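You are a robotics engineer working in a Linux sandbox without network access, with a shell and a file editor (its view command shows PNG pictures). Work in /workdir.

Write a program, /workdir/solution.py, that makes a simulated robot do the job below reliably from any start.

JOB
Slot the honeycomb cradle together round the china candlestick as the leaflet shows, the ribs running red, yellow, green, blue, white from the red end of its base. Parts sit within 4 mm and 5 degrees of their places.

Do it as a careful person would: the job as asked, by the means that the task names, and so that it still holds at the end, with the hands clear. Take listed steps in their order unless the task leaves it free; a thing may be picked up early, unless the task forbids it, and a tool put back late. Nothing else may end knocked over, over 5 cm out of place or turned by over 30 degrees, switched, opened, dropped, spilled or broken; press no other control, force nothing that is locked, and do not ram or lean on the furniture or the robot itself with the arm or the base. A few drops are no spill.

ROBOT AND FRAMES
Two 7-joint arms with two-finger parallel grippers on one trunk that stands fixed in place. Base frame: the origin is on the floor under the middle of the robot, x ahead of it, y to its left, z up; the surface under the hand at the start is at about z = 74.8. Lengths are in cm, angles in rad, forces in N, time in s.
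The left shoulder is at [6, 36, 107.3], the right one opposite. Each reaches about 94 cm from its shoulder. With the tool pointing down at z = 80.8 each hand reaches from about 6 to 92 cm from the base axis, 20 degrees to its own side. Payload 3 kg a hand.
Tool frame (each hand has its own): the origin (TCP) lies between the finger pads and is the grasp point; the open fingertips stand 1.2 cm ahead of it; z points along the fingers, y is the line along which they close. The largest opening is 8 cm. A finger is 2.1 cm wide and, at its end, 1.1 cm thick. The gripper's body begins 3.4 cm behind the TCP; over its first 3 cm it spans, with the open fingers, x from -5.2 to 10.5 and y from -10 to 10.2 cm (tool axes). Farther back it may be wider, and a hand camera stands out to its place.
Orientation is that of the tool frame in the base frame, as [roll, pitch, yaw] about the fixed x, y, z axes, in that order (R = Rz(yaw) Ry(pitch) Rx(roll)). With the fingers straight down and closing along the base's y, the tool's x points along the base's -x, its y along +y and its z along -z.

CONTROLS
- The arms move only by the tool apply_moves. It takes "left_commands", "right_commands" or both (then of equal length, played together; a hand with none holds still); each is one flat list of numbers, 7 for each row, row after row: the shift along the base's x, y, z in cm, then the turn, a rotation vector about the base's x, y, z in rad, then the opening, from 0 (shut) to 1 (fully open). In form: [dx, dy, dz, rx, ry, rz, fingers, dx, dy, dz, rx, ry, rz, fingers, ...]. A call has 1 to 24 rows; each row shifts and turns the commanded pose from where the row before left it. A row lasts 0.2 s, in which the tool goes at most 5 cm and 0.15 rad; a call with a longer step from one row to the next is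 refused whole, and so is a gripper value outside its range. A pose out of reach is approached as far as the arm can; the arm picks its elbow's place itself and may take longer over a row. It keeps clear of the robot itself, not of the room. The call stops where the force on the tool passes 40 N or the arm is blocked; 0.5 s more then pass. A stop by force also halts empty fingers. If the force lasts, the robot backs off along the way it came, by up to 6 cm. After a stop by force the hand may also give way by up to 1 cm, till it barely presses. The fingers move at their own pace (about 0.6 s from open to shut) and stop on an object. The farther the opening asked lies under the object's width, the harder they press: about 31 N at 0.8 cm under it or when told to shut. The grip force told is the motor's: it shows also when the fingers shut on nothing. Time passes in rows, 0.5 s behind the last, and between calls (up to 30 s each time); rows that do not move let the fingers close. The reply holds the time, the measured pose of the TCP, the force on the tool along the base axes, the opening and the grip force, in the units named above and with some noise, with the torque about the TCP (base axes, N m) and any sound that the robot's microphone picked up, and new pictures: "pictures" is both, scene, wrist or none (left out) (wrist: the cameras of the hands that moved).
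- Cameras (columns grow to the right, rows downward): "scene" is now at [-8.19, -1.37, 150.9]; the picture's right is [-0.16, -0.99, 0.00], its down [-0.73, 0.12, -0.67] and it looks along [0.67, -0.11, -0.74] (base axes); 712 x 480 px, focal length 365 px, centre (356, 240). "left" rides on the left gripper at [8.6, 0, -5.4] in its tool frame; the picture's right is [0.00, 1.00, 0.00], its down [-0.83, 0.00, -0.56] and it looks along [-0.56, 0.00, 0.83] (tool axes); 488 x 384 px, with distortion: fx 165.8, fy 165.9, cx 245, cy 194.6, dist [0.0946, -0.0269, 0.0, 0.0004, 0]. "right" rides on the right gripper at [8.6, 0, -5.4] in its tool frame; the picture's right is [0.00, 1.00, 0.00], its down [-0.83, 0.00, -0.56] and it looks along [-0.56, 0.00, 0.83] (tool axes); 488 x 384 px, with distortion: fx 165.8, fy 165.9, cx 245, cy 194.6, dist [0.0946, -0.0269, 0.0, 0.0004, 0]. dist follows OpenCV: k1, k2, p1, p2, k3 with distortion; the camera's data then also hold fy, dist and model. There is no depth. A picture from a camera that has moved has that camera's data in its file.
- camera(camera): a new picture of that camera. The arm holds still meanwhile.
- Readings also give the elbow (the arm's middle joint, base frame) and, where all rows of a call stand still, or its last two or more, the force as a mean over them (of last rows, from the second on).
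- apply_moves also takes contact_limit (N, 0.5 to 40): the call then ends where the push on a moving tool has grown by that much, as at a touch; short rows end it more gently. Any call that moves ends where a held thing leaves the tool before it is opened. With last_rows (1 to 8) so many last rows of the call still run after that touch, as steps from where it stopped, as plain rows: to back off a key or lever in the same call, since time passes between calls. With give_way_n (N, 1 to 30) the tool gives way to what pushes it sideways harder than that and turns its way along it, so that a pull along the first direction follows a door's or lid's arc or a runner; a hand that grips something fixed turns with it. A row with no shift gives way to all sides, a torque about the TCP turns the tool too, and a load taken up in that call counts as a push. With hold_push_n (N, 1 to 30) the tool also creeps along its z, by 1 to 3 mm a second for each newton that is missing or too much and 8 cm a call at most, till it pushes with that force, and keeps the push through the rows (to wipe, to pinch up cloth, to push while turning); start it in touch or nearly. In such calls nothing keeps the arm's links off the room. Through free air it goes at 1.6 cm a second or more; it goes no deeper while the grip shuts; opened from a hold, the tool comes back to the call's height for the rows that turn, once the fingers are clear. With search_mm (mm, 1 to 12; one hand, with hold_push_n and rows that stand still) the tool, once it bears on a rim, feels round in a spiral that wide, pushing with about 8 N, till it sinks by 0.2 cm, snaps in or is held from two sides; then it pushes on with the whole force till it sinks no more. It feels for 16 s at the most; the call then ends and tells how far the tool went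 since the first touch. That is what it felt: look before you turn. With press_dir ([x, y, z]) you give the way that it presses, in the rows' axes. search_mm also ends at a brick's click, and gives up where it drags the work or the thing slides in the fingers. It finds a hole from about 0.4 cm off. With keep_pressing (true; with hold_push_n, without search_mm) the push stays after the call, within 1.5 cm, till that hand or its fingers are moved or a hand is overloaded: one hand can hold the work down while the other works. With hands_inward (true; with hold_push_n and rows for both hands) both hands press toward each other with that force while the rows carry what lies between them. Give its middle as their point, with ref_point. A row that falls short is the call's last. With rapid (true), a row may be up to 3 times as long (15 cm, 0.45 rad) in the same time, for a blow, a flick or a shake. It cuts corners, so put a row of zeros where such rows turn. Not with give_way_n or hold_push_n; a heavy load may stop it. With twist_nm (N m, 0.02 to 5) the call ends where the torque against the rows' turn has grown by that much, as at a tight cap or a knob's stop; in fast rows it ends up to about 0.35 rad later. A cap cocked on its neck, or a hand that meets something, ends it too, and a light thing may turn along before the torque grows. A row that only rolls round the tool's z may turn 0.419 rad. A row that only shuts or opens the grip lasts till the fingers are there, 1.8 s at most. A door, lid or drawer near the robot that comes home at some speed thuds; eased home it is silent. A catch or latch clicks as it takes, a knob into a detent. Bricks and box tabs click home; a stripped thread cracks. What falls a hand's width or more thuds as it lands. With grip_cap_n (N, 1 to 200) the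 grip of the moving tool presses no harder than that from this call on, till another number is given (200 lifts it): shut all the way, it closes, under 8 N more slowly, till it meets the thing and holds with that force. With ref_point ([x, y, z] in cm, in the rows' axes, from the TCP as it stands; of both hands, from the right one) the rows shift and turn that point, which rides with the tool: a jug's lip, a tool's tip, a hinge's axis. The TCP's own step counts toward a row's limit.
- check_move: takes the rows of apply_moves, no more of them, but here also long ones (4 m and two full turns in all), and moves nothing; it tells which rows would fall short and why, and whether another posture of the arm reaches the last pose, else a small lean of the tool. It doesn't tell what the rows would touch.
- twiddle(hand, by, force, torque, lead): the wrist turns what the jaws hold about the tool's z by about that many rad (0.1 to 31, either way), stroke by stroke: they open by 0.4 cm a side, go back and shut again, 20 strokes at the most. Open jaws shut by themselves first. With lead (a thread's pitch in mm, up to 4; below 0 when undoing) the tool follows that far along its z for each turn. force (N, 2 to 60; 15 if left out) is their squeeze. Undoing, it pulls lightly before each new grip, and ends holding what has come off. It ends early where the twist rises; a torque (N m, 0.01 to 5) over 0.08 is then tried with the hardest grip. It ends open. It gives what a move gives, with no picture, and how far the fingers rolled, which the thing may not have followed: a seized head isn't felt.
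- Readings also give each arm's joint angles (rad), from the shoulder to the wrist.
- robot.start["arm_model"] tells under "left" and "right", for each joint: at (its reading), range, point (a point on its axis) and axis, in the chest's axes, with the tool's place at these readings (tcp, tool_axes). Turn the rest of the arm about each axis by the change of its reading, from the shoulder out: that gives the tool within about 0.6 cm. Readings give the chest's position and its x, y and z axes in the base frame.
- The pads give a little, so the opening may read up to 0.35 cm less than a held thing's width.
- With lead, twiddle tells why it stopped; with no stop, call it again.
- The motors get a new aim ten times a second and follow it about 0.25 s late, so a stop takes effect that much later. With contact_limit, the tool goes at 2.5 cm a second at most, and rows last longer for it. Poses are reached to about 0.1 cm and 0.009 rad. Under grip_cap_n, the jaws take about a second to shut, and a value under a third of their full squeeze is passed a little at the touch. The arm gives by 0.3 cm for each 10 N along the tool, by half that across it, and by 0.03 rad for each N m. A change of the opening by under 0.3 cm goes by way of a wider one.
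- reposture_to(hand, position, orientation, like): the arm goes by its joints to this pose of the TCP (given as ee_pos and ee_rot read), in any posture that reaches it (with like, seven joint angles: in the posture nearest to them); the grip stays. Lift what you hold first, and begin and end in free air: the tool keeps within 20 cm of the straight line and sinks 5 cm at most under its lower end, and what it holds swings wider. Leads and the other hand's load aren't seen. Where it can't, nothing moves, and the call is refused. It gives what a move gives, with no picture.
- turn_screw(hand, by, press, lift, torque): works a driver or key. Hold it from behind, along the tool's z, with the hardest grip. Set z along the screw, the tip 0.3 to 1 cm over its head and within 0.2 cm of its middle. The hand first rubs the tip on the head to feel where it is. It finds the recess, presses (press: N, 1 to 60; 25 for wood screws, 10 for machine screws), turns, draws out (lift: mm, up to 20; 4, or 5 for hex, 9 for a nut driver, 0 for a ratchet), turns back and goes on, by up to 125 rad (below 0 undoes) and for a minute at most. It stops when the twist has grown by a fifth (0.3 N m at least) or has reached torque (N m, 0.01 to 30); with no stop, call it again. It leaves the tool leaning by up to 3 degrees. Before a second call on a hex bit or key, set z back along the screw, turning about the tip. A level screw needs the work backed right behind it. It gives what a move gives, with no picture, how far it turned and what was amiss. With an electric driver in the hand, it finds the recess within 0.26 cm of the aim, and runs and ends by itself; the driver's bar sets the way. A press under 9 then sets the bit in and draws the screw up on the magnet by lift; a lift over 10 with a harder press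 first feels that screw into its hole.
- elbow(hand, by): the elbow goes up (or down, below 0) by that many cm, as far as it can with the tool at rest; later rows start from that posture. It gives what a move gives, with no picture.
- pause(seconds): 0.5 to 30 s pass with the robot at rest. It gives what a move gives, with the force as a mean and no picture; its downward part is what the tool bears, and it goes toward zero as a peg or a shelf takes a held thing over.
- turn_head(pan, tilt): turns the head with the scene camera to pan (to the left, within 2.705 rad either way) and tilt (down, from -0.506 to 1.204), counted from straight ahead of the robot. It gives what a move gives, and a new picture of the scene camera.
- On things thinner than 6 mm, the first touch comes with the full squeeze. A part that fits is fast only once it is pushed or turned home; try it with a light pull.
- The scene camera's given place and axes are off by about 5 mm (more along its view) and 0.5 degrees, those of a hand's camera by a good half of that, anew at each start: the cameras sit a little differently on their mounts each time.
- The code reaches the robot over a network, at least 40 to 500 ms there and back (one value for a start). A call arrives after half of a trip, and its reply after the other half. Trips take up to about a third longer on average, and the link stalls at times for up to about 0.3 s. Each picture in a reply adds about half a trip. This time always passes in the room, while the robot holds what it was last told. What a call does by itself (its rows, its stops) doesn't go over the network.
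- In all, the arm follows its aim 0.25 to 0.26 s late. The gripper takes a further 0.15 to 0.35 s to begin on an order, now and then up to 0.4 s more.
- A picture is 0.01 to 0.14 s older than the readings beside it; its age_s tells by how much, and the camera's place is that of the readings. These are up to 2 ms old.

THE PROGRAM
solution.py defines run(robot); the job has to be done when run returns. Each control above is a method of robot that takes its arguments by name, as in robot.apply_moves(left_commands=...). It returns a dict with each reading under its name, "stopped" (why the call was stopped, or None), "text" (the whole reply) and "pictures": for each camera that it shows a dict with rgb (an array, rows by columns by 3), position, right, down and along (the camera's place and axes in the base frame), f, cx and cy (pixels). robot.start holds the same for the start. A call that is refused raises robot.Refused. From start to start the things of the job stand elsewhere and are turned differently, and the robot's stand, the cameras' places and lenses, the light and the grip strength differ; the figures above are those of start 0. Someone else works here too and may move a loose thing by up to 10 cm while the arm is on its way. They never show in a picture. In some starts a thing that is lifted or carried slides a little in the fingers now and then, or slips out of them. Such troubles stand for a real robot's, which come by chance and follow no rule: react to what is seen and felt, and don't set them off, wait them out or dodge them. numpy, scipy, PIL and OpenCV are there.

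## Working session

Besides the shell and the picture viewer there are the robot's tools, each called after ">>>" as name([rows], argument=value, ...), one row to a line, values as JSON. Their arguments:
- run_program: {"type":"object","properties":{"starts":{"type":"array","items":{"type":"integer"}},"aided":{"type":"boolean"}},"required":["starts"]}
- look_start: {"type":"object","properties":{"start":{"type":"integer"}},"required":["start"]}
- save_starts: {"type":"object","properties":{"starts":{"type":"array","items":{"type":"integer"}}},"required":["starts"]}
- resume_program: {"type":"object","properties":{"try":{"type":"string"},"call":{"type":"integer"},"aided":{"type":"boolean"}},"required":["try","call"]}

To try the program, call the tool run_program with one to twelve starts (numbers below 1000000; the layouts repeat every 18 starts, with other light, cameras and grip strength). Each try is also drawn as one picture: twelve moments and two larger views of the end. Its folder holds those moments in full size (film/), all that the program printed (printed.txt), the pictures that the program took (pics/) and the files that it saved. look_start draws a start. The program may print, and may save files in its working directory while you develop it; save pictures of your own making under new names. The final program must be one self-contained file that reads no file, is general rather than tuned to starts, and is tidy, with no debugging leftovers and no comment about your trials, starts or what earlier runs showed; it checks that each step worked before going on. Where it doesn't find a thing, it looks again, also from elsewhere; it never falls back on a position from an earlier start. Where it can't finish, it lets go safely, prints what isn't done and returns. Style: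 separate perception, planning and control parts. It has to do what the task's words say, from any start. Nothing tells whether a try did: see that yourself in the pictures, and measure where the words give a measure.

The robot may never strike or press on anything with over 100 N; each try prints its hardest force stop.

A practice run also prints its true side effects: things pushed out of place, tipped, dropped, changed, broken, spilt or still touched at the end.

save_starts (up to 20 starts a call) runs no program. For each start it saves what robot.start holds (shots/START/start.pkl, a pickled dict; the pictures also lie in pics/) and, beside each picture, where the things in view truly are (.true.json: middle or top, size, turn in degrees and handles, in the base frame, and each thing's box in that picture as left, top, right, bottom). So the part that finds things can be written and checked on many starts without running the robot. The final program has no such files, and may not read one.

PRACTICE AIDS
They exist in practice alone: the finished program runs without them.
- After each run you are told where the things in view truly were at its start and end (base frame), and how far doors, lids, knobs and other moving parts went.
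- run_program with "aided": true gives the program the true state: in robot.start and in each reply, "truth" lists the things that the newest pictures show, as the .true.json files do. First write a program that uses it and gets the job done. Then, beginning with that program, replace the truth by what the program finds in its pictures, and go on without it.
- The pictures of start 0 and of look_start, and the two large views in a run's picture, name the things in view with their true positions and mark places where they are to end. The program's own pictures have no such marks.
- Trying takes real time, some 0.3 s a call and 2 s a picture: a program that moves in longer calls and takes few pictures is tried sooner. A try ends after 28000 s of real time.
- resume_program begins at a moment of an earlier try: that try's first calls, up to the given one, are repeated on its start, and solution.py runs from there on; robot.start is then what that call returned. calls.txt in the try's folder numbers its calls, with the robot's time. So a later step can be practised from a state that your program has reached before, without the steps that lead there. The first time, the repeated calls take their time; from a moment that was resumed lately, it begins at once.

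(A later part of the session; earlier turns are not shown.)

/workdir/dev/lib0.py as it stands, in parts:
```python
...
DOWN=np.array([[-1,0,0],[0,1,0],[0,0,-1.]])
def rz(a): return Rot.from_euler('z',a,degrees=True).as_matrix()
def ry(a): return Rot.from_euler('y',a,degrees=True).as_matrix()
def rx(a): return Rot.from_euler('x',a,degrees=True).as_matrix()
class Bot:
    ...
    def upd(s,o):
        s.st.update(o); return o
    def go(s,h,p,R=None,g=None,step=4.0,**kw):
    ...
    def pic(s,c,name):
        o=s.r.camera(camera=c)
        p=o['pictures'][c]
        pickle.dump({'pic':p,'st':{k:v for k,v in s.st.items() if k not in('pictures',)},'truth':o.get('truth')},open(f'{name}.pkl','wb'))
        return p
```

View /workdir/v/a.png

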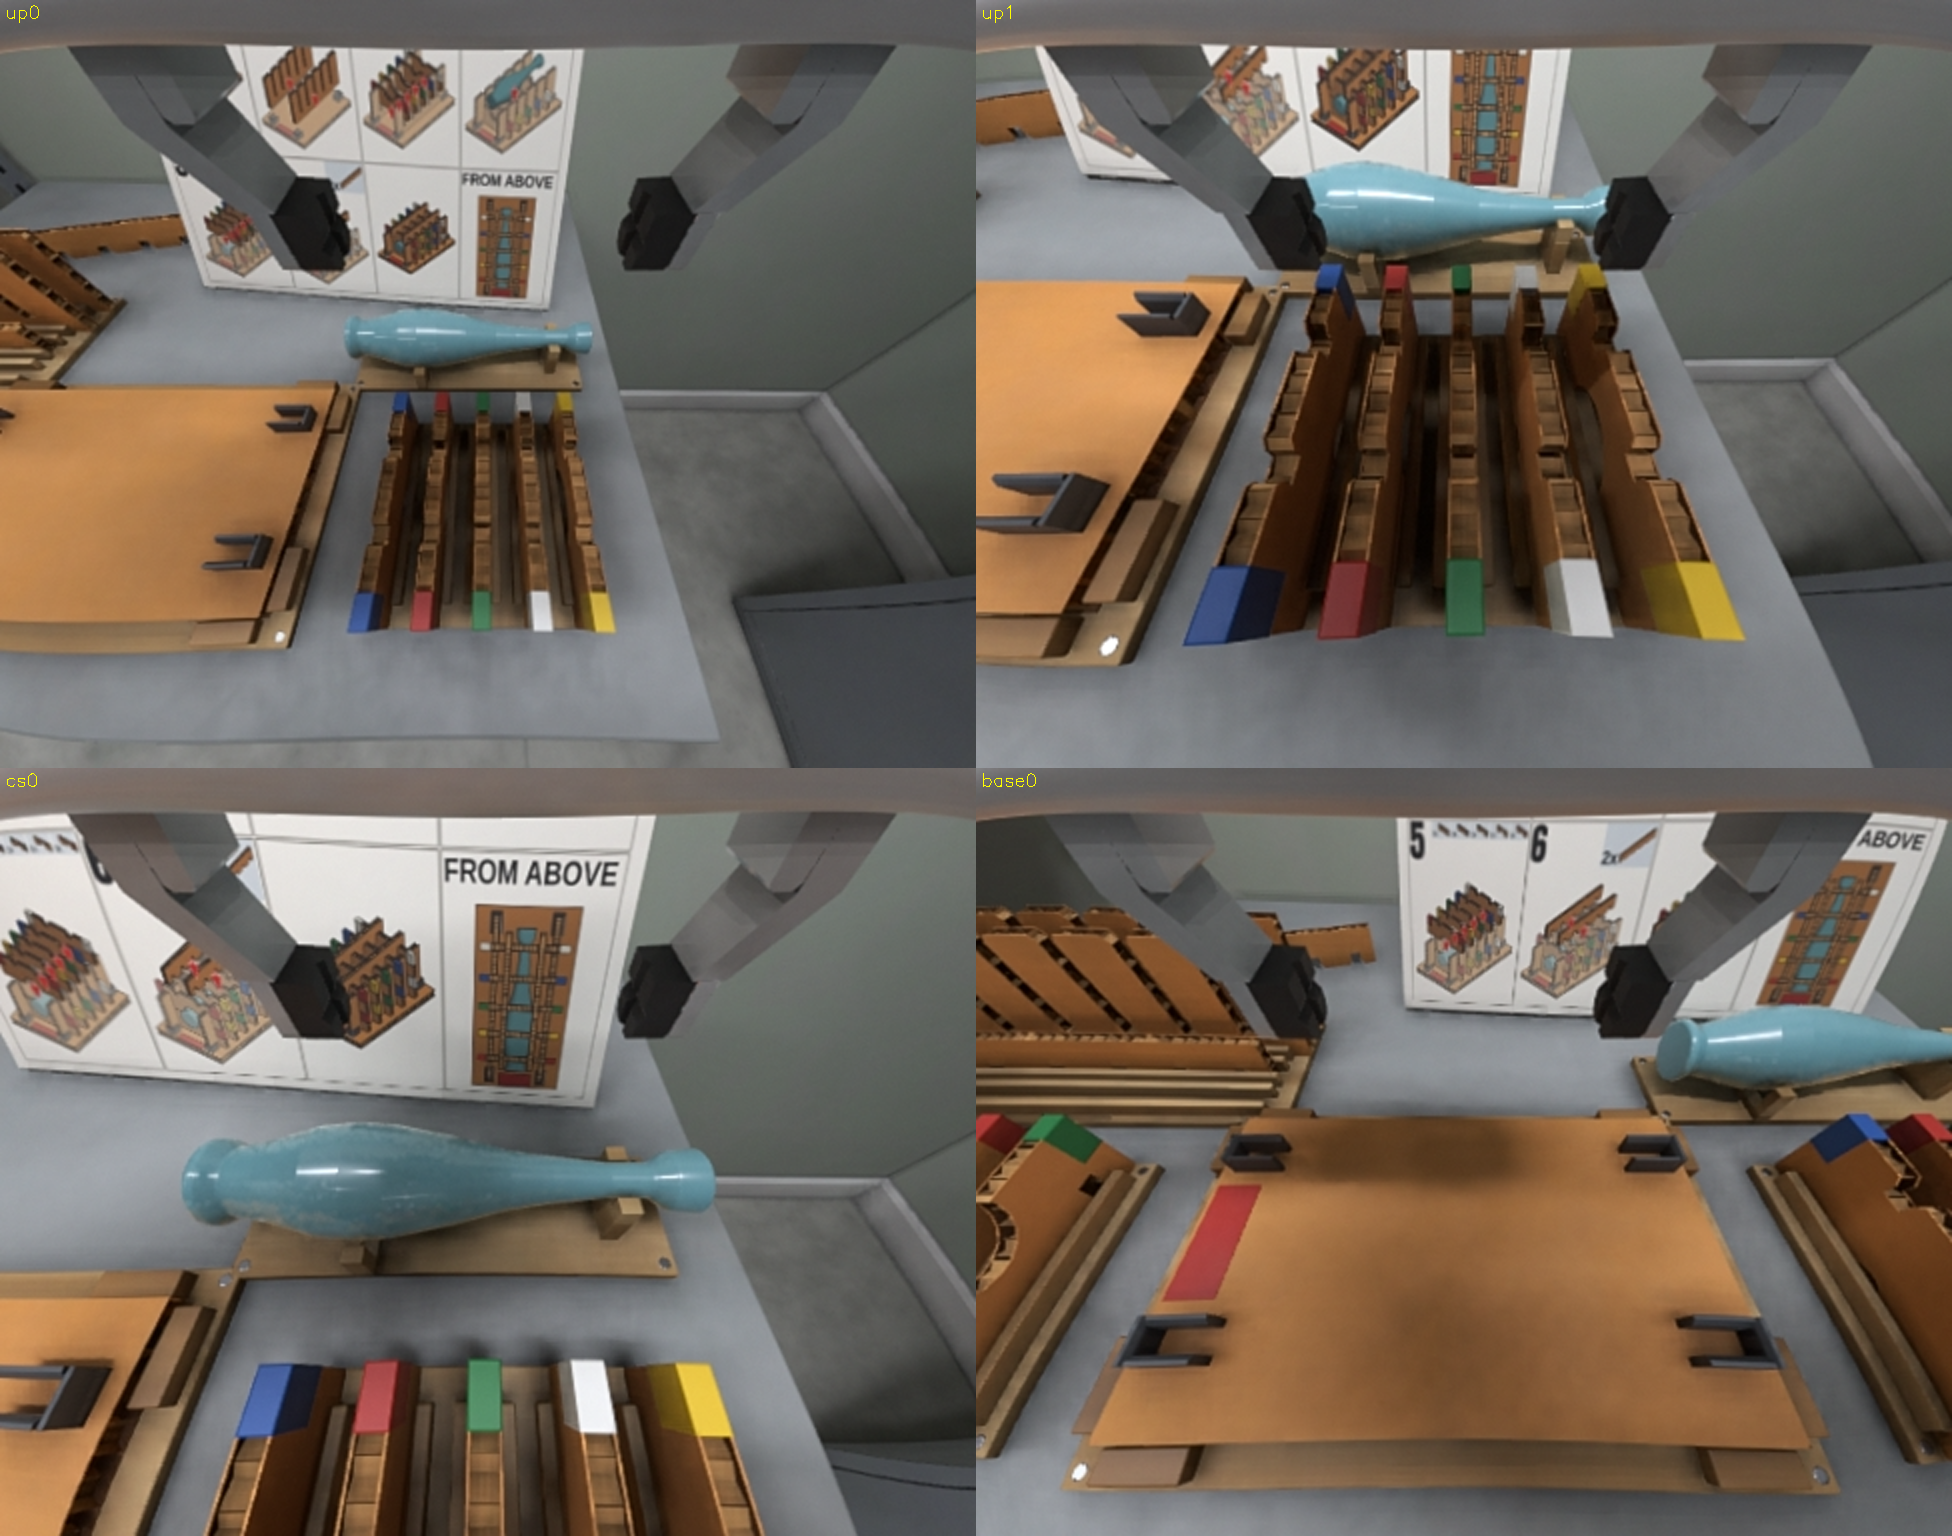

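View /workdir/v/c.png

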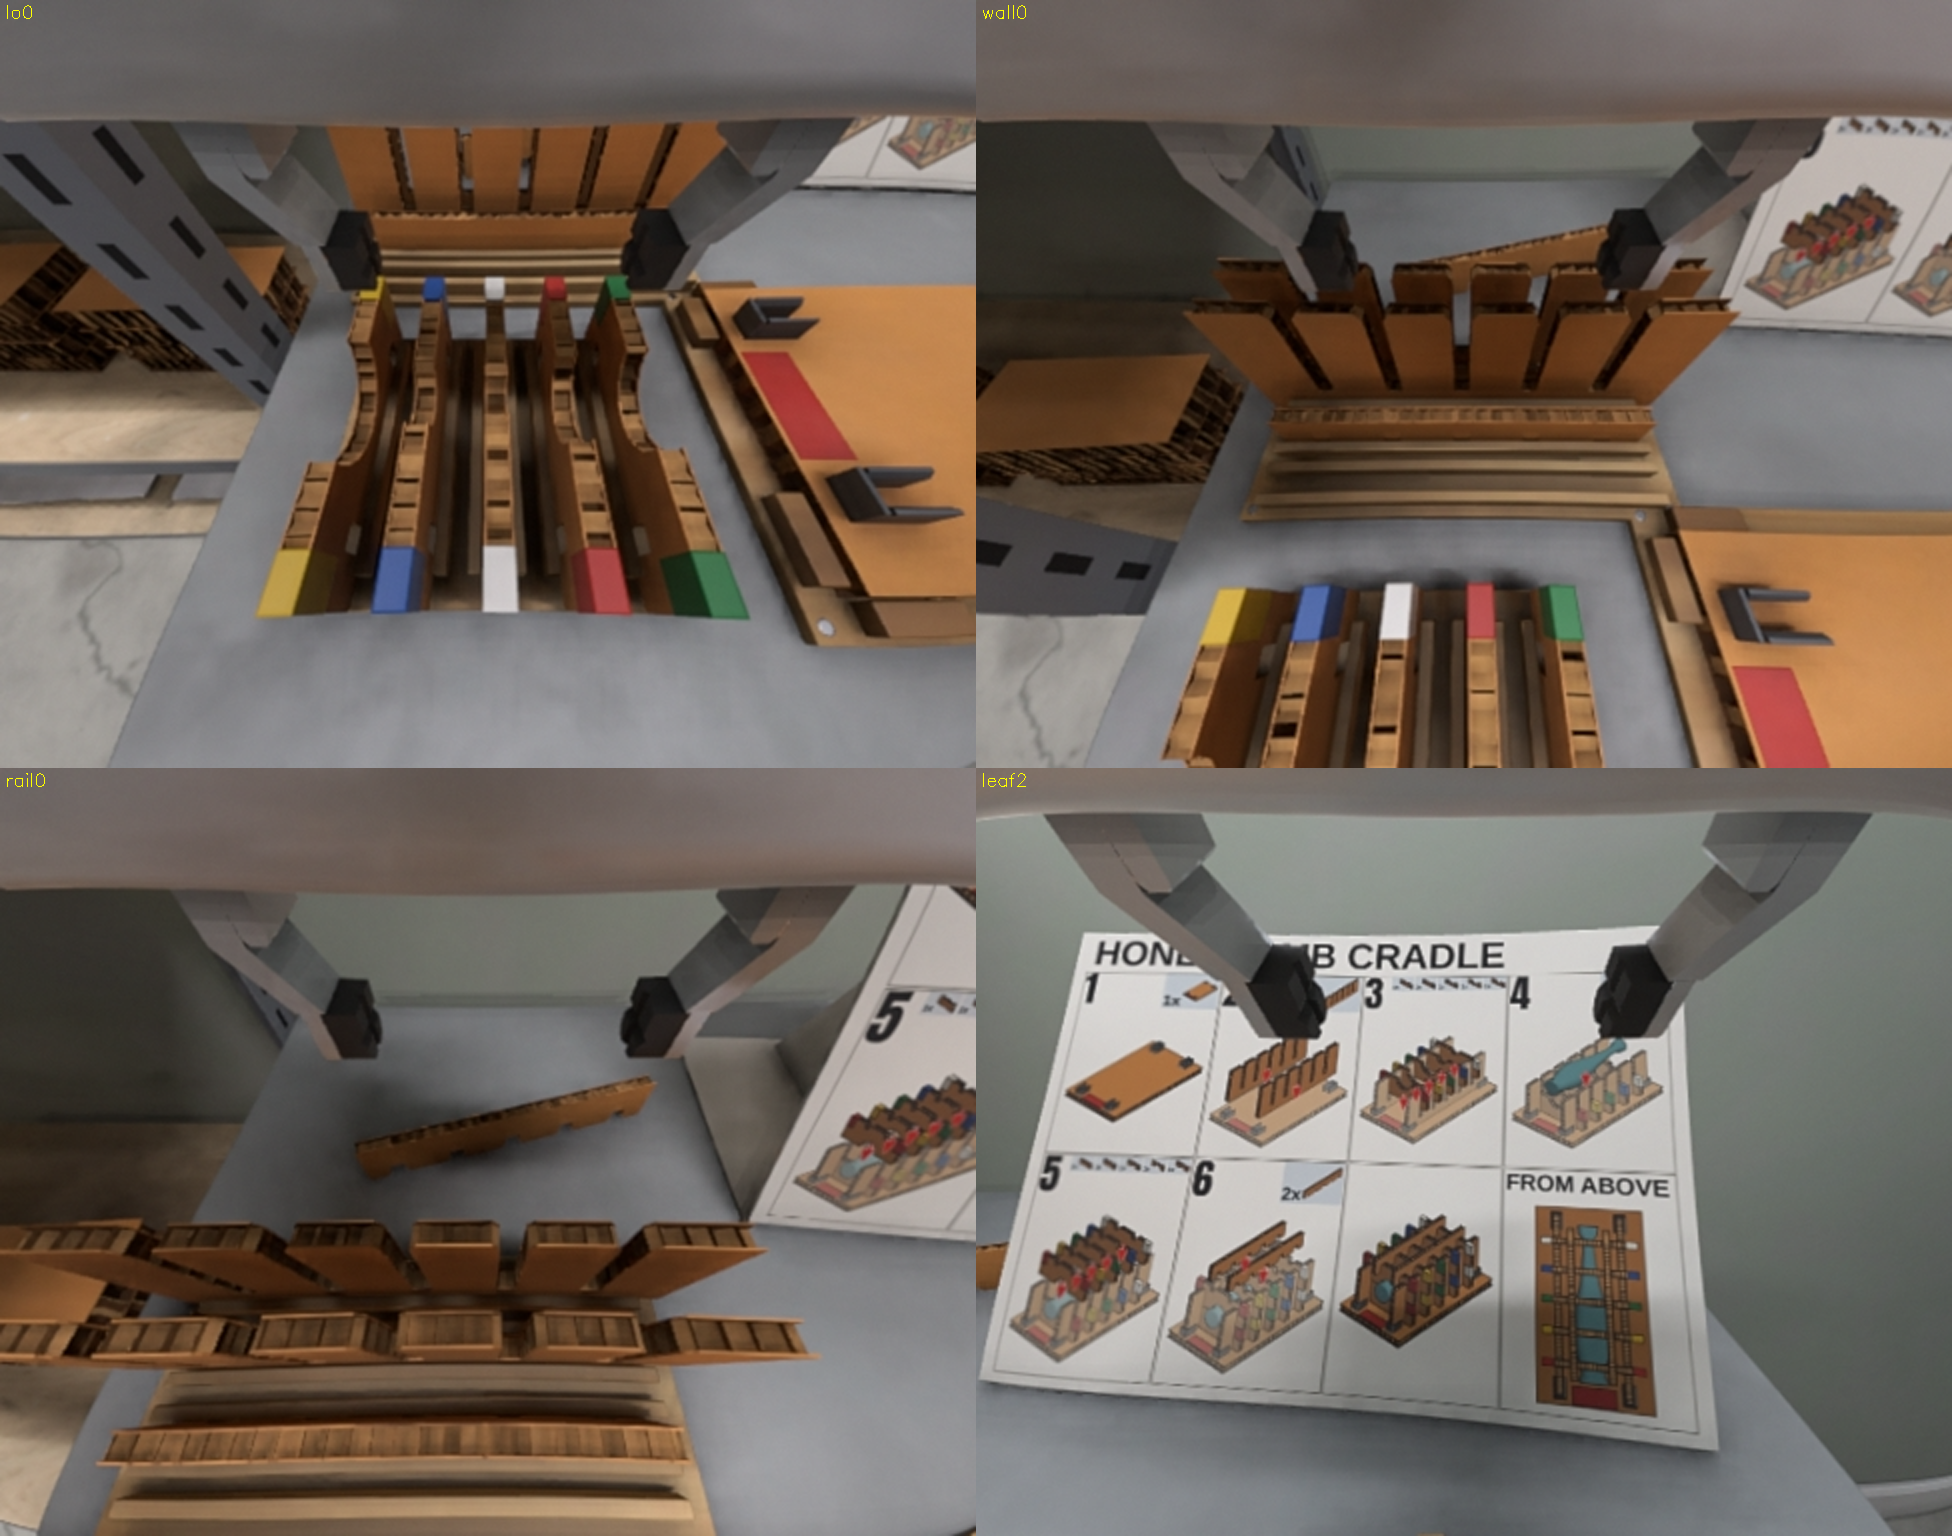

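```bash
cd /workdir; cat dev/lib0.py > solution.py; cat >> solution.py <<'EOF'
def run(robot):
    b=Bot(robot)
    n=[0]
    def shot(h,p,yaw=0,tilt=0,roll=0,name=None,g=None):
        b.go(h,p,rz(yaw)@ry(-tilt)@rx(roll)@DOWN,g=g)
        robot.pause(seconds=0.5)
        n[0]+=1
        o=robot.pause(seconds=0.5); b.upd(o)
        b.pic(h,f'{h[0]}{n[0]:02d}_{name}')
    b.go('left',[45,35,105],DOWN)
    h='right'
    shot(h,[60,-10,100],name='base')
    shot(h,[60,-10,88],name='base')
    shot(h,[62,-20,82],name='clip')
    shot(h,[54,-20,82],name='clip')
    shot(h,[62,0,83],name='clip')
    shot(h,[54,0,83],name='clip')
    shot(h,[58,-8,92],yaw=45,name='base')
    shot(h,[58,-8,92],yaw=80,name='base')
    shot(h,[58,7,85],yaw=80,tilt=15,name='lo')
    shot(h,[58,-14,92],yaw=-45,name='base')
    shot(h,[58,-14,92],yaw=-90,name='base')
    shot(h,[57,-29,85],yaw=-90,tilt=15,name='up')
    shot(h,[58,-14,92],yaw=0,tilt=-25,name='base')
    shot(h,[62,-10,90],yaw=0,tilt=25,name='base')
    shot(h,[62,-10,95],yaw=0,roll=25,name='base')
    shot(h,[62,-10,95],yaw=0,roll=-25,name='base')
    shot(h,[72,-37,88],name='cs')
    shot(h,[72,-37,92],tilt=-20,name='cs')
    shot(h,[68,-37,88],tilt=20,name='cs')
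    shot(h,[58,-10,100],name='g2',g=0.25)
    shot(h,[58,-10,100],name='g1',g=0.125)
    shot(h,[58,-10,100],name='g0',g=0.0)
    b.go('right',[45,-35,105],DOWN,g=1)
    h='left'
    shot(h,[60,-8,100],name='base')
    shot(h,[60,-8,88],name='base')
    shot(h,[58,-8,92],yaw=45,name='base')
    shot(h,[58,0,92],yaw=85,name='base')
    shot(h,[58,-8,92],yaw=-45,name='base')
    shot(h,[58,-8,92],yaw=-85,name='base')
    shot(h,[58,-5,92],yaw=0,tilt=-25,name='base')
    shot(h,[62,-5,90],yaw=0,tilt=25,name='base')
    shot(h,[62,-5,95],yaw=0,roll=25,name='base')
    shot(h,[62,-5,95],yaw=0,roll=-25,name='base')
    shot(h,[58,19,90],name='lo')
    shot(h,[70,16.5,88],tilt=20,name='wall')
    shot(h,[74,16.5,88],name='wall')
    shot(h,[74,8,88],name='wall')
    shot(h,[82,16.5,88],name='wall')
    shot(h,[76,16.5,92],yaw=-85,name='wall')
    shot(h,[58,0,100],name='g2',g=0.25)
    shot(h,[58,0,100],name='g1',g=0.125)
    shot(h,[58,0,100],name='g0',g=0.0)
EOF
```

```text
(no output)
```

>>> run_program(starts=[0])

```text
start 0: the program ran to its end; ended at 179 s after 166 calls; force stops 0; side effects: none; picture: runs/003_start0/film.png
truly, at the start (base frame, cm): slotted side wall middle [75.5, 16.5, 79.4], turned -90.0 degrees; slotted top rail middle [89.9, 11.2, 75.8], turned 107.0 degrees; slotted side wall middle [78.6, 16.5, 79.4], turned -90.0 degrees; slotted top rail middle [72.4, 16.5, 76.6], turned -90.0 degrees; red-taped lower rib middle [56.5, 15.7, 77.3], turned 0.0 degrees; yellow-taped lower rib middle [56.5, 25.6, 77.3], turned 0.0 degrees; green-taped lower rib middle [56.5, 12.4, 77.3], turned 0.0 degrees; blue-taped lower rib middle [56.5, 22.3, 77.3], turned 0.0 degrees; white-taped lower rib middle [56.5, 19.0, 77.3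], turned 0.0 degrees; red-taped upper rib middle [56.5, -34.7, 77.4], turned 0.0 degrees; yellow-taped upper rib middle [56.5, -44.6, 77.4], turned 0.0 degrees; green-taped upper rib middle [56.5, -38.0, 77.4], turned 0.0 degrees; blue-taped upper rib middle [56.5, -31.4, 77.4], turned 0.0 degrees; white-taped upper rib middle [56.5, -41.3, 77.4], turned 0.0 degrees; china candlestick middle [71.5, -36.7, 78.3], turned -9.0 degrees; cradle base middle [58.3, -9.5, 76.3], turned -90.0 degrees
truly, at the end (base frame, cm): slotted side wall middle [75.5, 16.5, 79.4], turned -90.0 degrees; slotted top rail middle [89.9, 11.2, 75.8], turned 107.0 degrees; slotted side wall middle [78.6, 16.5, 79.4], turned -90.0 degrees; slotted top rail middle [72.4, 16.5, 76.6], turned -90.0 degrees; red-taped lower rib middle [56.5, 15.7, 77.3], turned 0.0 degrees; yellow-taped lower rib middle [56.5, 25.6, 77.3], turned 0.0 degrees; green-taped lower rib middle [56.5, 12.4, 77.3], turned 0.0 degrees; blue-taped lower rib middle [56.5, 22.3, 77.3], turned 0.0 degrees; white-taped lower rib middle [56.5, 19.0, 77.3], turned 0.0 degrees; red-taped upper rib middle [56.5, -34.7, 77.4], turned 0.0 degrees; yellow-taped upper rib middle [56.5, -44.6, 77.4], turned 0.0 degrees; green-taped upper rib middle [56.5, -38.0, 77.4], turned 0.0 degrees; blue-taped upper rib middle [56.5, -31.4, 77.4], turned 0.0 degrees; white-taped upper rib middle [56.5, -41.3, 77.4], turned 0.0 degrees; china candlestick middle [71.5, -36.7, 78.3], turned -9.0 degrees; cradle base middle [58.3, -9.5, 76.3], turned -90.0 degrees
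9, 0.887, 0.794]
left to [58 -8 92] err [-0.01 -0.12  0.03] [-0.004  0.005  0.   ] F [0.1, -0.4, 1.3] w 8.02 q [0.611, 0.569, 0.108, 1.658, -0.066, 0.918, 1.527]
left to [58  0 92] err [ 0.   -0.09  0.04] [-0.    -0.001  0.   ] F [0.2, 0.1, -0.6] w 8.02 q [0.635, 0.428, -0.031, 1.885, 0.016, 0.827, 2.079]
left to [58 -8 92] err [-0.02  0.09  0.04] [-0.004  0.001  0.004] F [0.0, -0.3, 0.3] w 8.02 q [0.403, 0.59, 0.349, 1.663, -0.236, 0.929, 0.058]
left to [58 -8 92] err [-0.01  0.03 -0.05] [-0.004 -0.002 -0.003] F [0.5, -0.3, 0.2] w 8.02 q [0.309, 0.616, 0.466, 1.66, -0.326, 0.939, -0.593]
left to [58 -5 92] err [-0.01 -0.03  0.  ] [-0.005  0.001  0.006] F [0.3, 0.1, 0.2] w 8.02 q [0.408, 0.754, 0.264, 1.337, 0.08, 1.422, 0.613]
left to [62 -5 90] err [ 0.02 -0.09  0.02] [-0.003 -0.002  0.007] F [0.3, 0.2, -0.8] w 8.02 q [0.726, 0.536, -0.091, 1.878, -0.539, 0.431, 1.124]
left to [62 -5 95] err [0.01 0.   0.  ] [ 0.003  0.002 -0.006] F [-0.4, -0.8, -0.4] w 8.02 q [0.724, 0.777, -0.003, 1.201, -0.325, 1.47, 0.801]
left to [62 -5 95] err [0.03 0.03 0.04] [-0.005 -0.004 -0.007] F [-0.2, -0.6, -0.1] w 8.02 q [0.274, 0.497, 0.34, 1.812, 0.354, 0.648, 0.286]
left to [58 19 90] err [0.04 0.01 0.13] [0.002 0.    0.002] F [1.1, -0.8, -0.4] w 8.02 q [0.232, 0.248, 0.084, 2.227, -0.037, 0.668, 0.344]
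left to [70.  16.5 88. ] err [-0.05  0.14  0.03] [ 0.002  0.005 -0.003] F [0.4, 0.1, 0.7] w 8.02 q [0.333, 0.508, -0.045, 1.998, -0.253, 0.316, 0.522]
left to [74.  16.5 88. ] err [ 0.03  0.01 -0.13] [-0.    -0.     0.002] F [0.3, -0.5, 0.3] w 8.02 q [0.206, 0.709, 0.089, 1.536, -0.075, 0.901, 0.323]
left to [74  8 88] err [ 0.05 -0.05  0.  ] [ 0.004 -0.003  0.004] F [0.4, -0.7, -0.4] w 8.02 q [0.319, 0.799, 0.098, 1.37, -0.091, 0.972, 0.442]
left to [82.  16.5 88. ] err [ 0.07 -0.05  0.06] [-0.009  0.005 -0.002] F [0.1, -0.4, 0.5] w 8.02 q [0.204, 1.028, 0.082, 0.956, -0.066, 1.162, 0.272]
left to [76.  16.5 92. ] err [-0.04  0.    0.06] [ 0.    -0.006 -0.005] F [0.8, 0.3, -0.9] w 8.02 q [0.014, 0.737, 0.342, 1.417, -0.269, 1.03, -1.077]
left to [ 58   0 100] err [-0.04  0.02 -0.13] [-0.006 -0.002 -0.001] F [-0.4, 1.0, -0.1] w 2.01 q [0.394, 0.325, 0.23, 1.834, -0.084, 0.988, 0.66]
left to [ 58   0 100] err [ 0.07 -0.05  0.06] [ 0.009 -0.004  0.006] F [0.1, -0.2, -0.2] w 1.02 q [0.401, 0.33, 0.229, 1.82, -0.096, 1.004, 0.674]
left to [ 58   0 100] err [-0.03 -0.01 -0.05] [ 0.001 -0.002 -0.004] F [-0.3, -0.3, -0.3] w 0.0 q [0.396, 0.326, 0.23, 1.831, -0.089, 0.993, 0.66]
```

```bash
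cd /workdir; ls runs; cut -c1-220 runs/003_start0/printed.txt
```

```text
002_start0
003_start0
left to [ 45  35 105] err [ 0.01  0.09 -0.11] [-0.002 -0.002 -0.   ] F [-0.4, 0.1, 0.2] w 8.02 q [0.091, -0.461, -0.066, 2.599, -0.031, 1.0, 0.049]
right to [ 60 -10 100] err [0.02 0.12 0.03] [-0.004 -0.     0.   ] F [0.2, -0.5, 0.1] w 8.01 q [0.244, 0.234, 0.218, 1.958, -0.063, 0.958, 0.492]
right to [ 60 -10  88] err [-0.09  0.01  0.11] [0.001 0.    0.002] F [0.2, -0.2, 0.5] w 8.01 q [0.264, 0.417, 0.19, 2.035, -0.119, 0.7, 0.527]
right to [ 62 -20  82] err [-0.1  -0.1  -0.02] [0.002 0.    0.002] F [0.6, 0.7, 0.3] w 8.01 q [0.133, 0.501, 0.138, 2.098, -0.122, 0.552, 0.358]
right to [ 54 -20  82] err [0.   0.06 0.13] [-0.    -0.003  0.   ] F [0.5, -1.0, -0.6] w 8.01 q [0.159, 0.344, 0.148, 2.372, -0.122, 0.428, 0.41]
right to [62  0 83] err [ 0.01  0.02 -0.01] [-0.004  0.002  0.001] F [0.5, 0.0, -0.6] w 8.01 q [0.426, 0.681, 0.162, 1.737, -0.154, 0.738, 0.667]
right to [54  0 83] err [-0.05 -0.08 -0.01] [ 0.    -0.001 -0.   ] F [-1.0, -0.5, -0.8] w 8.01 q [0.466, 0.52, 0.176, 2.032, -0.157, 0.6, 0.749]
right to [58 -8 92] err [ 0.06  0.08 -0.03] [ 0.    -0.003  0.003] F [0.2, 1.0, 0.3] w 8.01 q [0.18, 0.337, 0.325, 2.056, -0.155, 0.768, -0.19]
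right to [58 -8 92] err [-0.03 -0.08  0.  ] [-0.     0.006  0.003] F [0.4, 0.4, 0.5] w 8.01 q [0.091, 0.347, 0.415, 2.054, -0.192, 0.782, -0.777]
right to [58  7 85] err [-0.01  0.01 -0.11] [-0.006 -0.002 -0.005] F [0.5, 0.2, 0.3] w 8.01 q [0.244, 0.663, 0.445, 1.871, -0.185, 0.48, -0.654]
right to [ 58 -14  92] err [-0.05 -0.05  0.13] [-0.001 -0.003 -0.   ] F [0.4, -0.3, 0.1] w 8.01 q [0.476, 0.25, -0.079, 2.162, 0.024, 0.728, 1.168]
right to [ 58 -14  92] err [-0.01  0.   -0.08] [-0.005 -0.    -0.002] F [-0.7, -0.5, -0.7] w 8.01 q [0.567, 0.258, -0.169, 2.157, 0.058, 0.731, 1.934]
right to [ 57 -29  85] err [-0.04  0.06  0.06] [ 0.004 -0.001 -0.004] F [-0.2, 0.1, -0.2] w 8.01 q [0.538, 0.323, -0.347, 2.307, -0.258, 0.599, 1.997]
right to [ 58 -14  92] err [ 0.03 -0.03 -0.04] [-0.001  0.006  0.   ] F [0.6, 0.9, 0.7] w 8.01 q [0.264, 0.468, 0.101, 1.782, 0.108, 1.312, 0.312]
right to [ 62 -10  90] err [-0.02  0.04  0.18] [0.003 0.005 0.001] F [0.2, 0.6, 0.6] w 8.01 q [0.609, 0.353, -0.199, 2.211, -0.517, 0.216, 0.92]
right to [ 62 -10  95] err [-0.1   0.07  0.  ] [-0.002  0.002  0.006] F [-0.4, 0.2, -0.6] w 8.01 q [-0.063, 0.33, 0.45, 2.056, 0.431, 0.679, 0.026]
right to [ 62 -10  95] err [ 0.15  0.02 -0.01] [ 0.002 -0.    -0.004] F [0.7, 0.3, -0.1] w 8.01 q [0.4, 0.473, 0.159, 1.717, -0.466, 1.237, 0.773]
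right to [ 72 -37  88] err [ 0.   -0.06 -0.12] [ 0.006 -0.004 -0.002] F [0.2, -0.4, -1.2] w 8.01 q [-0.15, 0.572, 0.148, 1.777, -0.106, 0.796, 0.051]
right to [ 72 -37  92] err [-0.06 -0.11  0.01] [-0.003 -0.004 -0.   ] F [0.4, -0.4, 0.5] w 8.01 q [-0.117, 0.724, 0.141, 1.351, -0.094, 1.419, 0.037]
right to [ 68 -37  88] err [0.   0.04 0.13] [0.003 0.002 0.002] F [0.8, -0.3, -0.1] w 8.01 q [-0.15, 0.401, 0.119, 2.201, -0.136, 0.197, 0.08]
right to [ 58 -10 100] err [ 0.04 -0.02 -0.04] [-0.002 -0.005  0.004] F [0.8, -0.2, -0.6] w 2.03 q [0.201, 0.18, 0.272, 2.039, -0.065, 0.925, 0.506]
right to [ 58 -10 100] err [-0.01  0.04  0.02] [-0.006  0.002 -0.004] F [0.3, -0.7, -0.4] w 1.06 q [0.204, 0.182, 0.272, 2.032, -0.066, 0.939, 0.513]
right to [ 58 -10 100] err [-0.01  0.03  0.02] [ 0.004 -0.    -0.004] F [0.4, -1.2, 0.5] w 0.0 q [0.201, 0.18, 0.272, 2.037, -0.058, 0.93, 0.506]
right to [ 45 -35 105] err [ 0.   -0.11 -0.03] [-0.001 -0.002  0.005] F [-0.7, 0.2, -0.5] w 7.98 q [-0.049, -0.461, 0.068, 2.597, 0.035, 1.005, -0.012]
left to [ 60  -8 100] err [0.08 0.   0.05] [0.004 0.002 0.002] F [0.5, 0.3, 0.7] w 8.02 q [0.471, 0.539, 0.267, 1.506, -0.154, 1.119, 0.771]
left to [60 -8 88] err [-0.04 -0.03  0.05] [-0.001 -0.     0.002] F [-0.4, -0.2, 0.7] w 8.02 q [0.489, 0.684, 0.236, 1.593, -0.19, 0.887, 0.794]
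left to [58 -8 92] err [-0.01 -0.12  0.03] [-0.004  0.005  0.   ] F [0.1, -0.4, 1.3] w 8.02 q [0.611, 0.569, 0.108, 1.658, -0.066, 0.918, 1.527]
left to [58  0 92] err [ 0.   -0.09  0.04] [-0.    -0.001  0.   ] F [0.2, 0.1, -0.6] w 8.02 q [0.635, 0.428, -0.031, 1.885, 0.016, 0.827, 2.079]
left to [58 -8 92] err [-0.02  0.09  0.04] [-0.004  0.001  0.004] F [0.0, -0.3, 0.3] w 8.02 q [0.403, 0.59, 0.349, 1.663, -0.236, 0.929, 0.058]
left to [58 -8 92] err [-0.01  0.03 -0.05] [-0.004 -0.002 -0.003] F [0.5, -0.3, 0.2] w 8.02 q [0.309, 0.616, 0.466, 1.66, -0.326, 0.939, -0.593]
left to [58 -5 92] err [-0.01 -0.03  0.  ] [-0.005  0.001  0.006] F [0.3, 0.1, 0.2] w 8.02 q [0.408, 0.754, 0.264, 1.337, 0.08, 1.422, 0.613]
left to [62 -5 90] err [ 0.02 -0.09  0.02] [-0.003 -0.002  0.007] F [0.3, 0.2, -0.8] w 8.02 q [0.726, 0.536, -0.091, 1.878, -0.539, 0.431, 1.124]
left to [62 -5 95] err [0.01 0.   0.  ] [ 0.003  0.002 -0.006] F [-0.4, -0.8, -0.4] w 8.02 q [0.724, 0.777, -0.003, 1.201, -0.325, 1.47, 0.801]
left to [62 -5 95] err [0.03 0.03 0.04] [-0.005 -0.004 -0.007] F [-0.2, -0.6, -0.1] w 8.02 q [0.274, 0.497, 0.34, 1.812, 0.354, 0.648, 0.286]
left to [58 19 90] err [0.04 0.01 0.13] [0.002 0.    0.002] F [1.1, -0.8, -0.4] w 8.02 q [0.232, 0.248, 0.084, 2.227, -0.037, 0.668, 0.344]
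left to [70.  16.5 88. ] err [-0.05  0.14  0.03] [ 0.002  0.005 -0.003] F [0.4, 0.1, 0.7] w 8.02 q [0.333, 0.508, -0.045, 1.998, -0.253, 0.316, 0.522]
left to [74.  16.5 88. ] err [ 0.03  0.01 -0.13] [-0.    -0.     0.002] F [0.3, -0.5, 0.3] w 8.02 q [0.206, 0.709, 0.089, 1.536, -0.075, 0.901, 0.323]
left to [74  8 88] err [ 0.05 -0.05  0.  ] [ 0.004 -0.003  0.004] F [0.4, -0.7, -0.4] w 8.02 q [0.319, 0.799, 0.098, 1.37, -0.091, 0.972, 0.442]
left to [82.  16.5 88. ] err [ 0.07 -0.05  0.06] [-0.009  0.005 -0.002] F [0.1, -0.4, 0.5] w 8.02 q [0.204, 1.028, 0.082, 0.956, -0.066, 1.162, 0.272]
left to [76.  16.5 92. ] err [-0.04  0.    0.06] [ 0.    -0.006 -0.005] F [0.8, 0.3, -0.9] w 8.02 q [0.014, 0.737, 0.342, 1.417, -0.269, 1.03, -1.077]
left to [ 58   0 100] err [-0.04  0.02 -0.13] [-0.006 -0.002 -0.001] F [-0.4, 1.0, -0.1] w 2.01 q [0.394, 0.325, 0.23, 1.834, -0.084, 0.988, 0.66]
left to [ 58   0 100] err [ 0.07 -0.05  0.06] [ 0.009 -0.004  0.006] F [0.1, -0.2, -0.2] w 1.02 q [0.401, 0.33, 0.229, 1.82, -0.096, 1.004, 0.674]
left to [ 58   0 100] err [-0.03 -0.01 -0.05] [ 0.001 -0.002 -0.004] F [-0.3, -0.3, -0.3] w 0.0 q [0.396, 0.326, 0.23, 1.831, -0.089, 0.993, 0.66]
```

```bash
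cd /workdir; cat > dev/sfm.py <<'EOF'
import sys,glob,pickle,cv2,numpy as np,itertools
from scipy.spatial.transform import Rotation as Rot
from scipy.optimize import least_squares
def load(f):
    d=pickle.load(open(f,'rb')); p=d['pic']
    p['R']=np.array([p['right'],p['down'],p['along']]).T
    u,_,vt=np.linalg.svd(p['R']); p['R']=u@vt
    p['K']=np.array([[p['f'],0,p['cx']],[0,p.get('fy',p['f']),p['cy']],[0,0,1]])
    p['st']=d['st']; p['name']=f
    return p
def norm(p,uv,dc=(0,0)):
    return cv2.undistortPointsIter(np.asarray(uv,float).reshape(-1,1,2)+dc,p['K'],p['dist'],None,None,(3,30,1e-9)).reshape(-1,2)
if __name__=='__main__':
  for h in ['right','left']:
    fs=sorted(glob.glob(f'runs/003_start0/{h[0]}[0-9]*.pkl'))
    P=[load(f) for f in fs]
    for p in P[:6]:
        Rt=Rot.from_euler('xyz',p['st'][h+'_ee_rot']).as_matrix(); t=np.array(p['st'][h+'_ee_pos'])
        print(np.round(Rt.T@(p['position']-t),3),np.round(Rot.from_matrix(Rt.T@p['R']).as_rotvec(),4),p['age_s'])
    sift=cv2.SIFT_create(contrastThreshold=0.02)
    for p in P:
        g=cv2.cvtColor(p['rgb'],cv2.COLOR_RGB2GRAY); g=cv2.resize(g,None,fx=2,fy=2,interpolation=cv2.INTER_CUBIC)
        k,d=sift.detectAndCompute(g,None); p['uv']=(np.array([x.pt for x in k])-0.25+0.5)/2-0.5; p['d']=d; p['n']=norm(p,p['uv'])
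    M=[]
    bf=cv2.BFMatcher()
    for i,j in itertools.combinations(range(len(P)),2):
        a,b=P[i],P[j]
        if np.linalg.norm(a['position']-b['position'])<2: continue
        for m,m2 in bf.knnMatch(a['d'],b['d'],k=2):
            if m.distance<0.7*m2.distance and np.linalg.norm(a['uv'][m.queryIdx]-b['uv'][m.trainIdx])>3:
                M.append((i,j,*a['n'][m.queryIdx],*b['n'][m.trainIdx]))
    M=np.array(M); I=M[:,0].astype(int);J=M[:,1].astype(int)
    Rs=np.array([p['R'] for p in P]);Ts=np.array([p['position'] for p in P])
    def res(x,keep):
        dR=Rot.from_rotvec(x[3:6]).as_matrix(); R=Rs@dR; T=Ts+Rs@x[:3]
        s=1+x[6] if len(x)>6 else 1
        ra=np.c_[M[keep,2:4]*s,np.ones(keep.sum())];rb=np.c_[M[keep,4:6]*s,np.ones(keep.sum())]
        ra=np.einsum('nij,nj->ni',R[I[keep]],ra);rb=np.einsum('nij,nj->ni',R[J[keep]],rb)
        ra/=np.linalg.norm(ra,axis=1)[:,None];rb/=np.linalg.norm(rb,axis=1)[:,None]
        t=T[J[keep]]-T[I[keep]]
        na=np.cross(t,ra);nb=np.cross(t,rb)
        return 166*np.sum(na*rb,1)/np.sqrt((na**2).sum(1)+(nb**2).sum(1))
    for nx in (6,7):
        x=np.zeros(nx);keep=np.ones(len(M),bool)
        for th in (8,3,1.5,1):
            keep=np.abs(res(x,np.ones(len(M),bool)))<th
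            s=least_squares(res,x,args=(keep,),loss='cauchy',f_scale=th/4);x=s.x
        cov=np.linalg.inv(s.jac.T@s.jac)*np.mean(res(x,keep)**2)
        print(h,len(M),keep.sum(),np.round(x,4),'sd',np.round(np.sqrt(np.diag(cov)),4),'rms',np.sqrt(np.mean(res(x,keep)**2)))
        if nx==6: np.save(f'dev/cal0_{h}.npy',x)
EOF
time python3 dev/sfm.py
```

```text
[ 8.62  -0.113 -5.55 ] [-0.4685 -0.468   1.5197] 0.024
[ 8.61  -0.122 -5.52 ] [-0.4687 -0.4673  1.518 ] 0.033
[ 8.63  -0.142 -5.53 ] [-0.4687 -0.4675  1.5182] 0.018
[ 8.59  -0.147 -5.55 ] [-0.4697 -0.4669  1.5181] 0.026
[ 8.61  -0.121 -5.53 ] [-0.4687 -0.4675  1.5187] 0.027
[ 8.61  -0.141 -5.5  ] [-0.4688 -0.4675  1.5181] 0.029
right 14206 7617 [ 2.030e-02 -1.410e-01  4.177e-01 -4.000e-03  2.000e-04  1.600e-03] sd [0.0034 0.0071 0.005  0.0002 0.0001 0.0001] rms 0.24460987065421066
right 14206 7618 [ 1.920e-02 -1.448e-01  4.120e-01 -4.100e-03  2.000e-04  1.500e-03
 -4.000e-04] sd [0.0038 0.0082 0.0095 0.0002 0.0001 0.0001 0.0004] rms 0.24480609066505565
[ 8.53 -0.08 -5.44] [-0.4697 -0.4672  1.5194] 0.028
[ 8.54 -0.07 -5.45] [-0.4695 -0.4673  1.5191] 0.047
[ 8.597 -0.134 -5.437] [-0.4681 -0.4681  1.5193] 0.025
[ 8.652 -0.082 -5.479] [-0.4689 -0.4699  1.5199] 0.043
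[ 8.466  0.024 -5.469] [-0.4695 -0.4681  1.5194] 0.02
[ 8.533  0.089 -5.474] [-0.4662 -0.4666  1.5199] 0.028
left 8600 4812 [ 4.968e-01  2.464e-01 -8.601e-01  4.600e-03  5.300e-03  4.000e-04] sd [0.0103 0.0122 0.0092 0.0003 0.0003 0.0002] rms 0.25831384059520696
left 8600 4812 [ 5.035e-01  2.394e-01 -8.840e-01  4.400e-03  5.200e-03  4.000e-04
 -9.000e-04] sd [0.011  0.0129 0.0212 0.0003 0.0003 0.0002 0.0007] rms 0.2582622313043426
real	0m47.309s
user	1m21.258s
sys	0m1.618s
```

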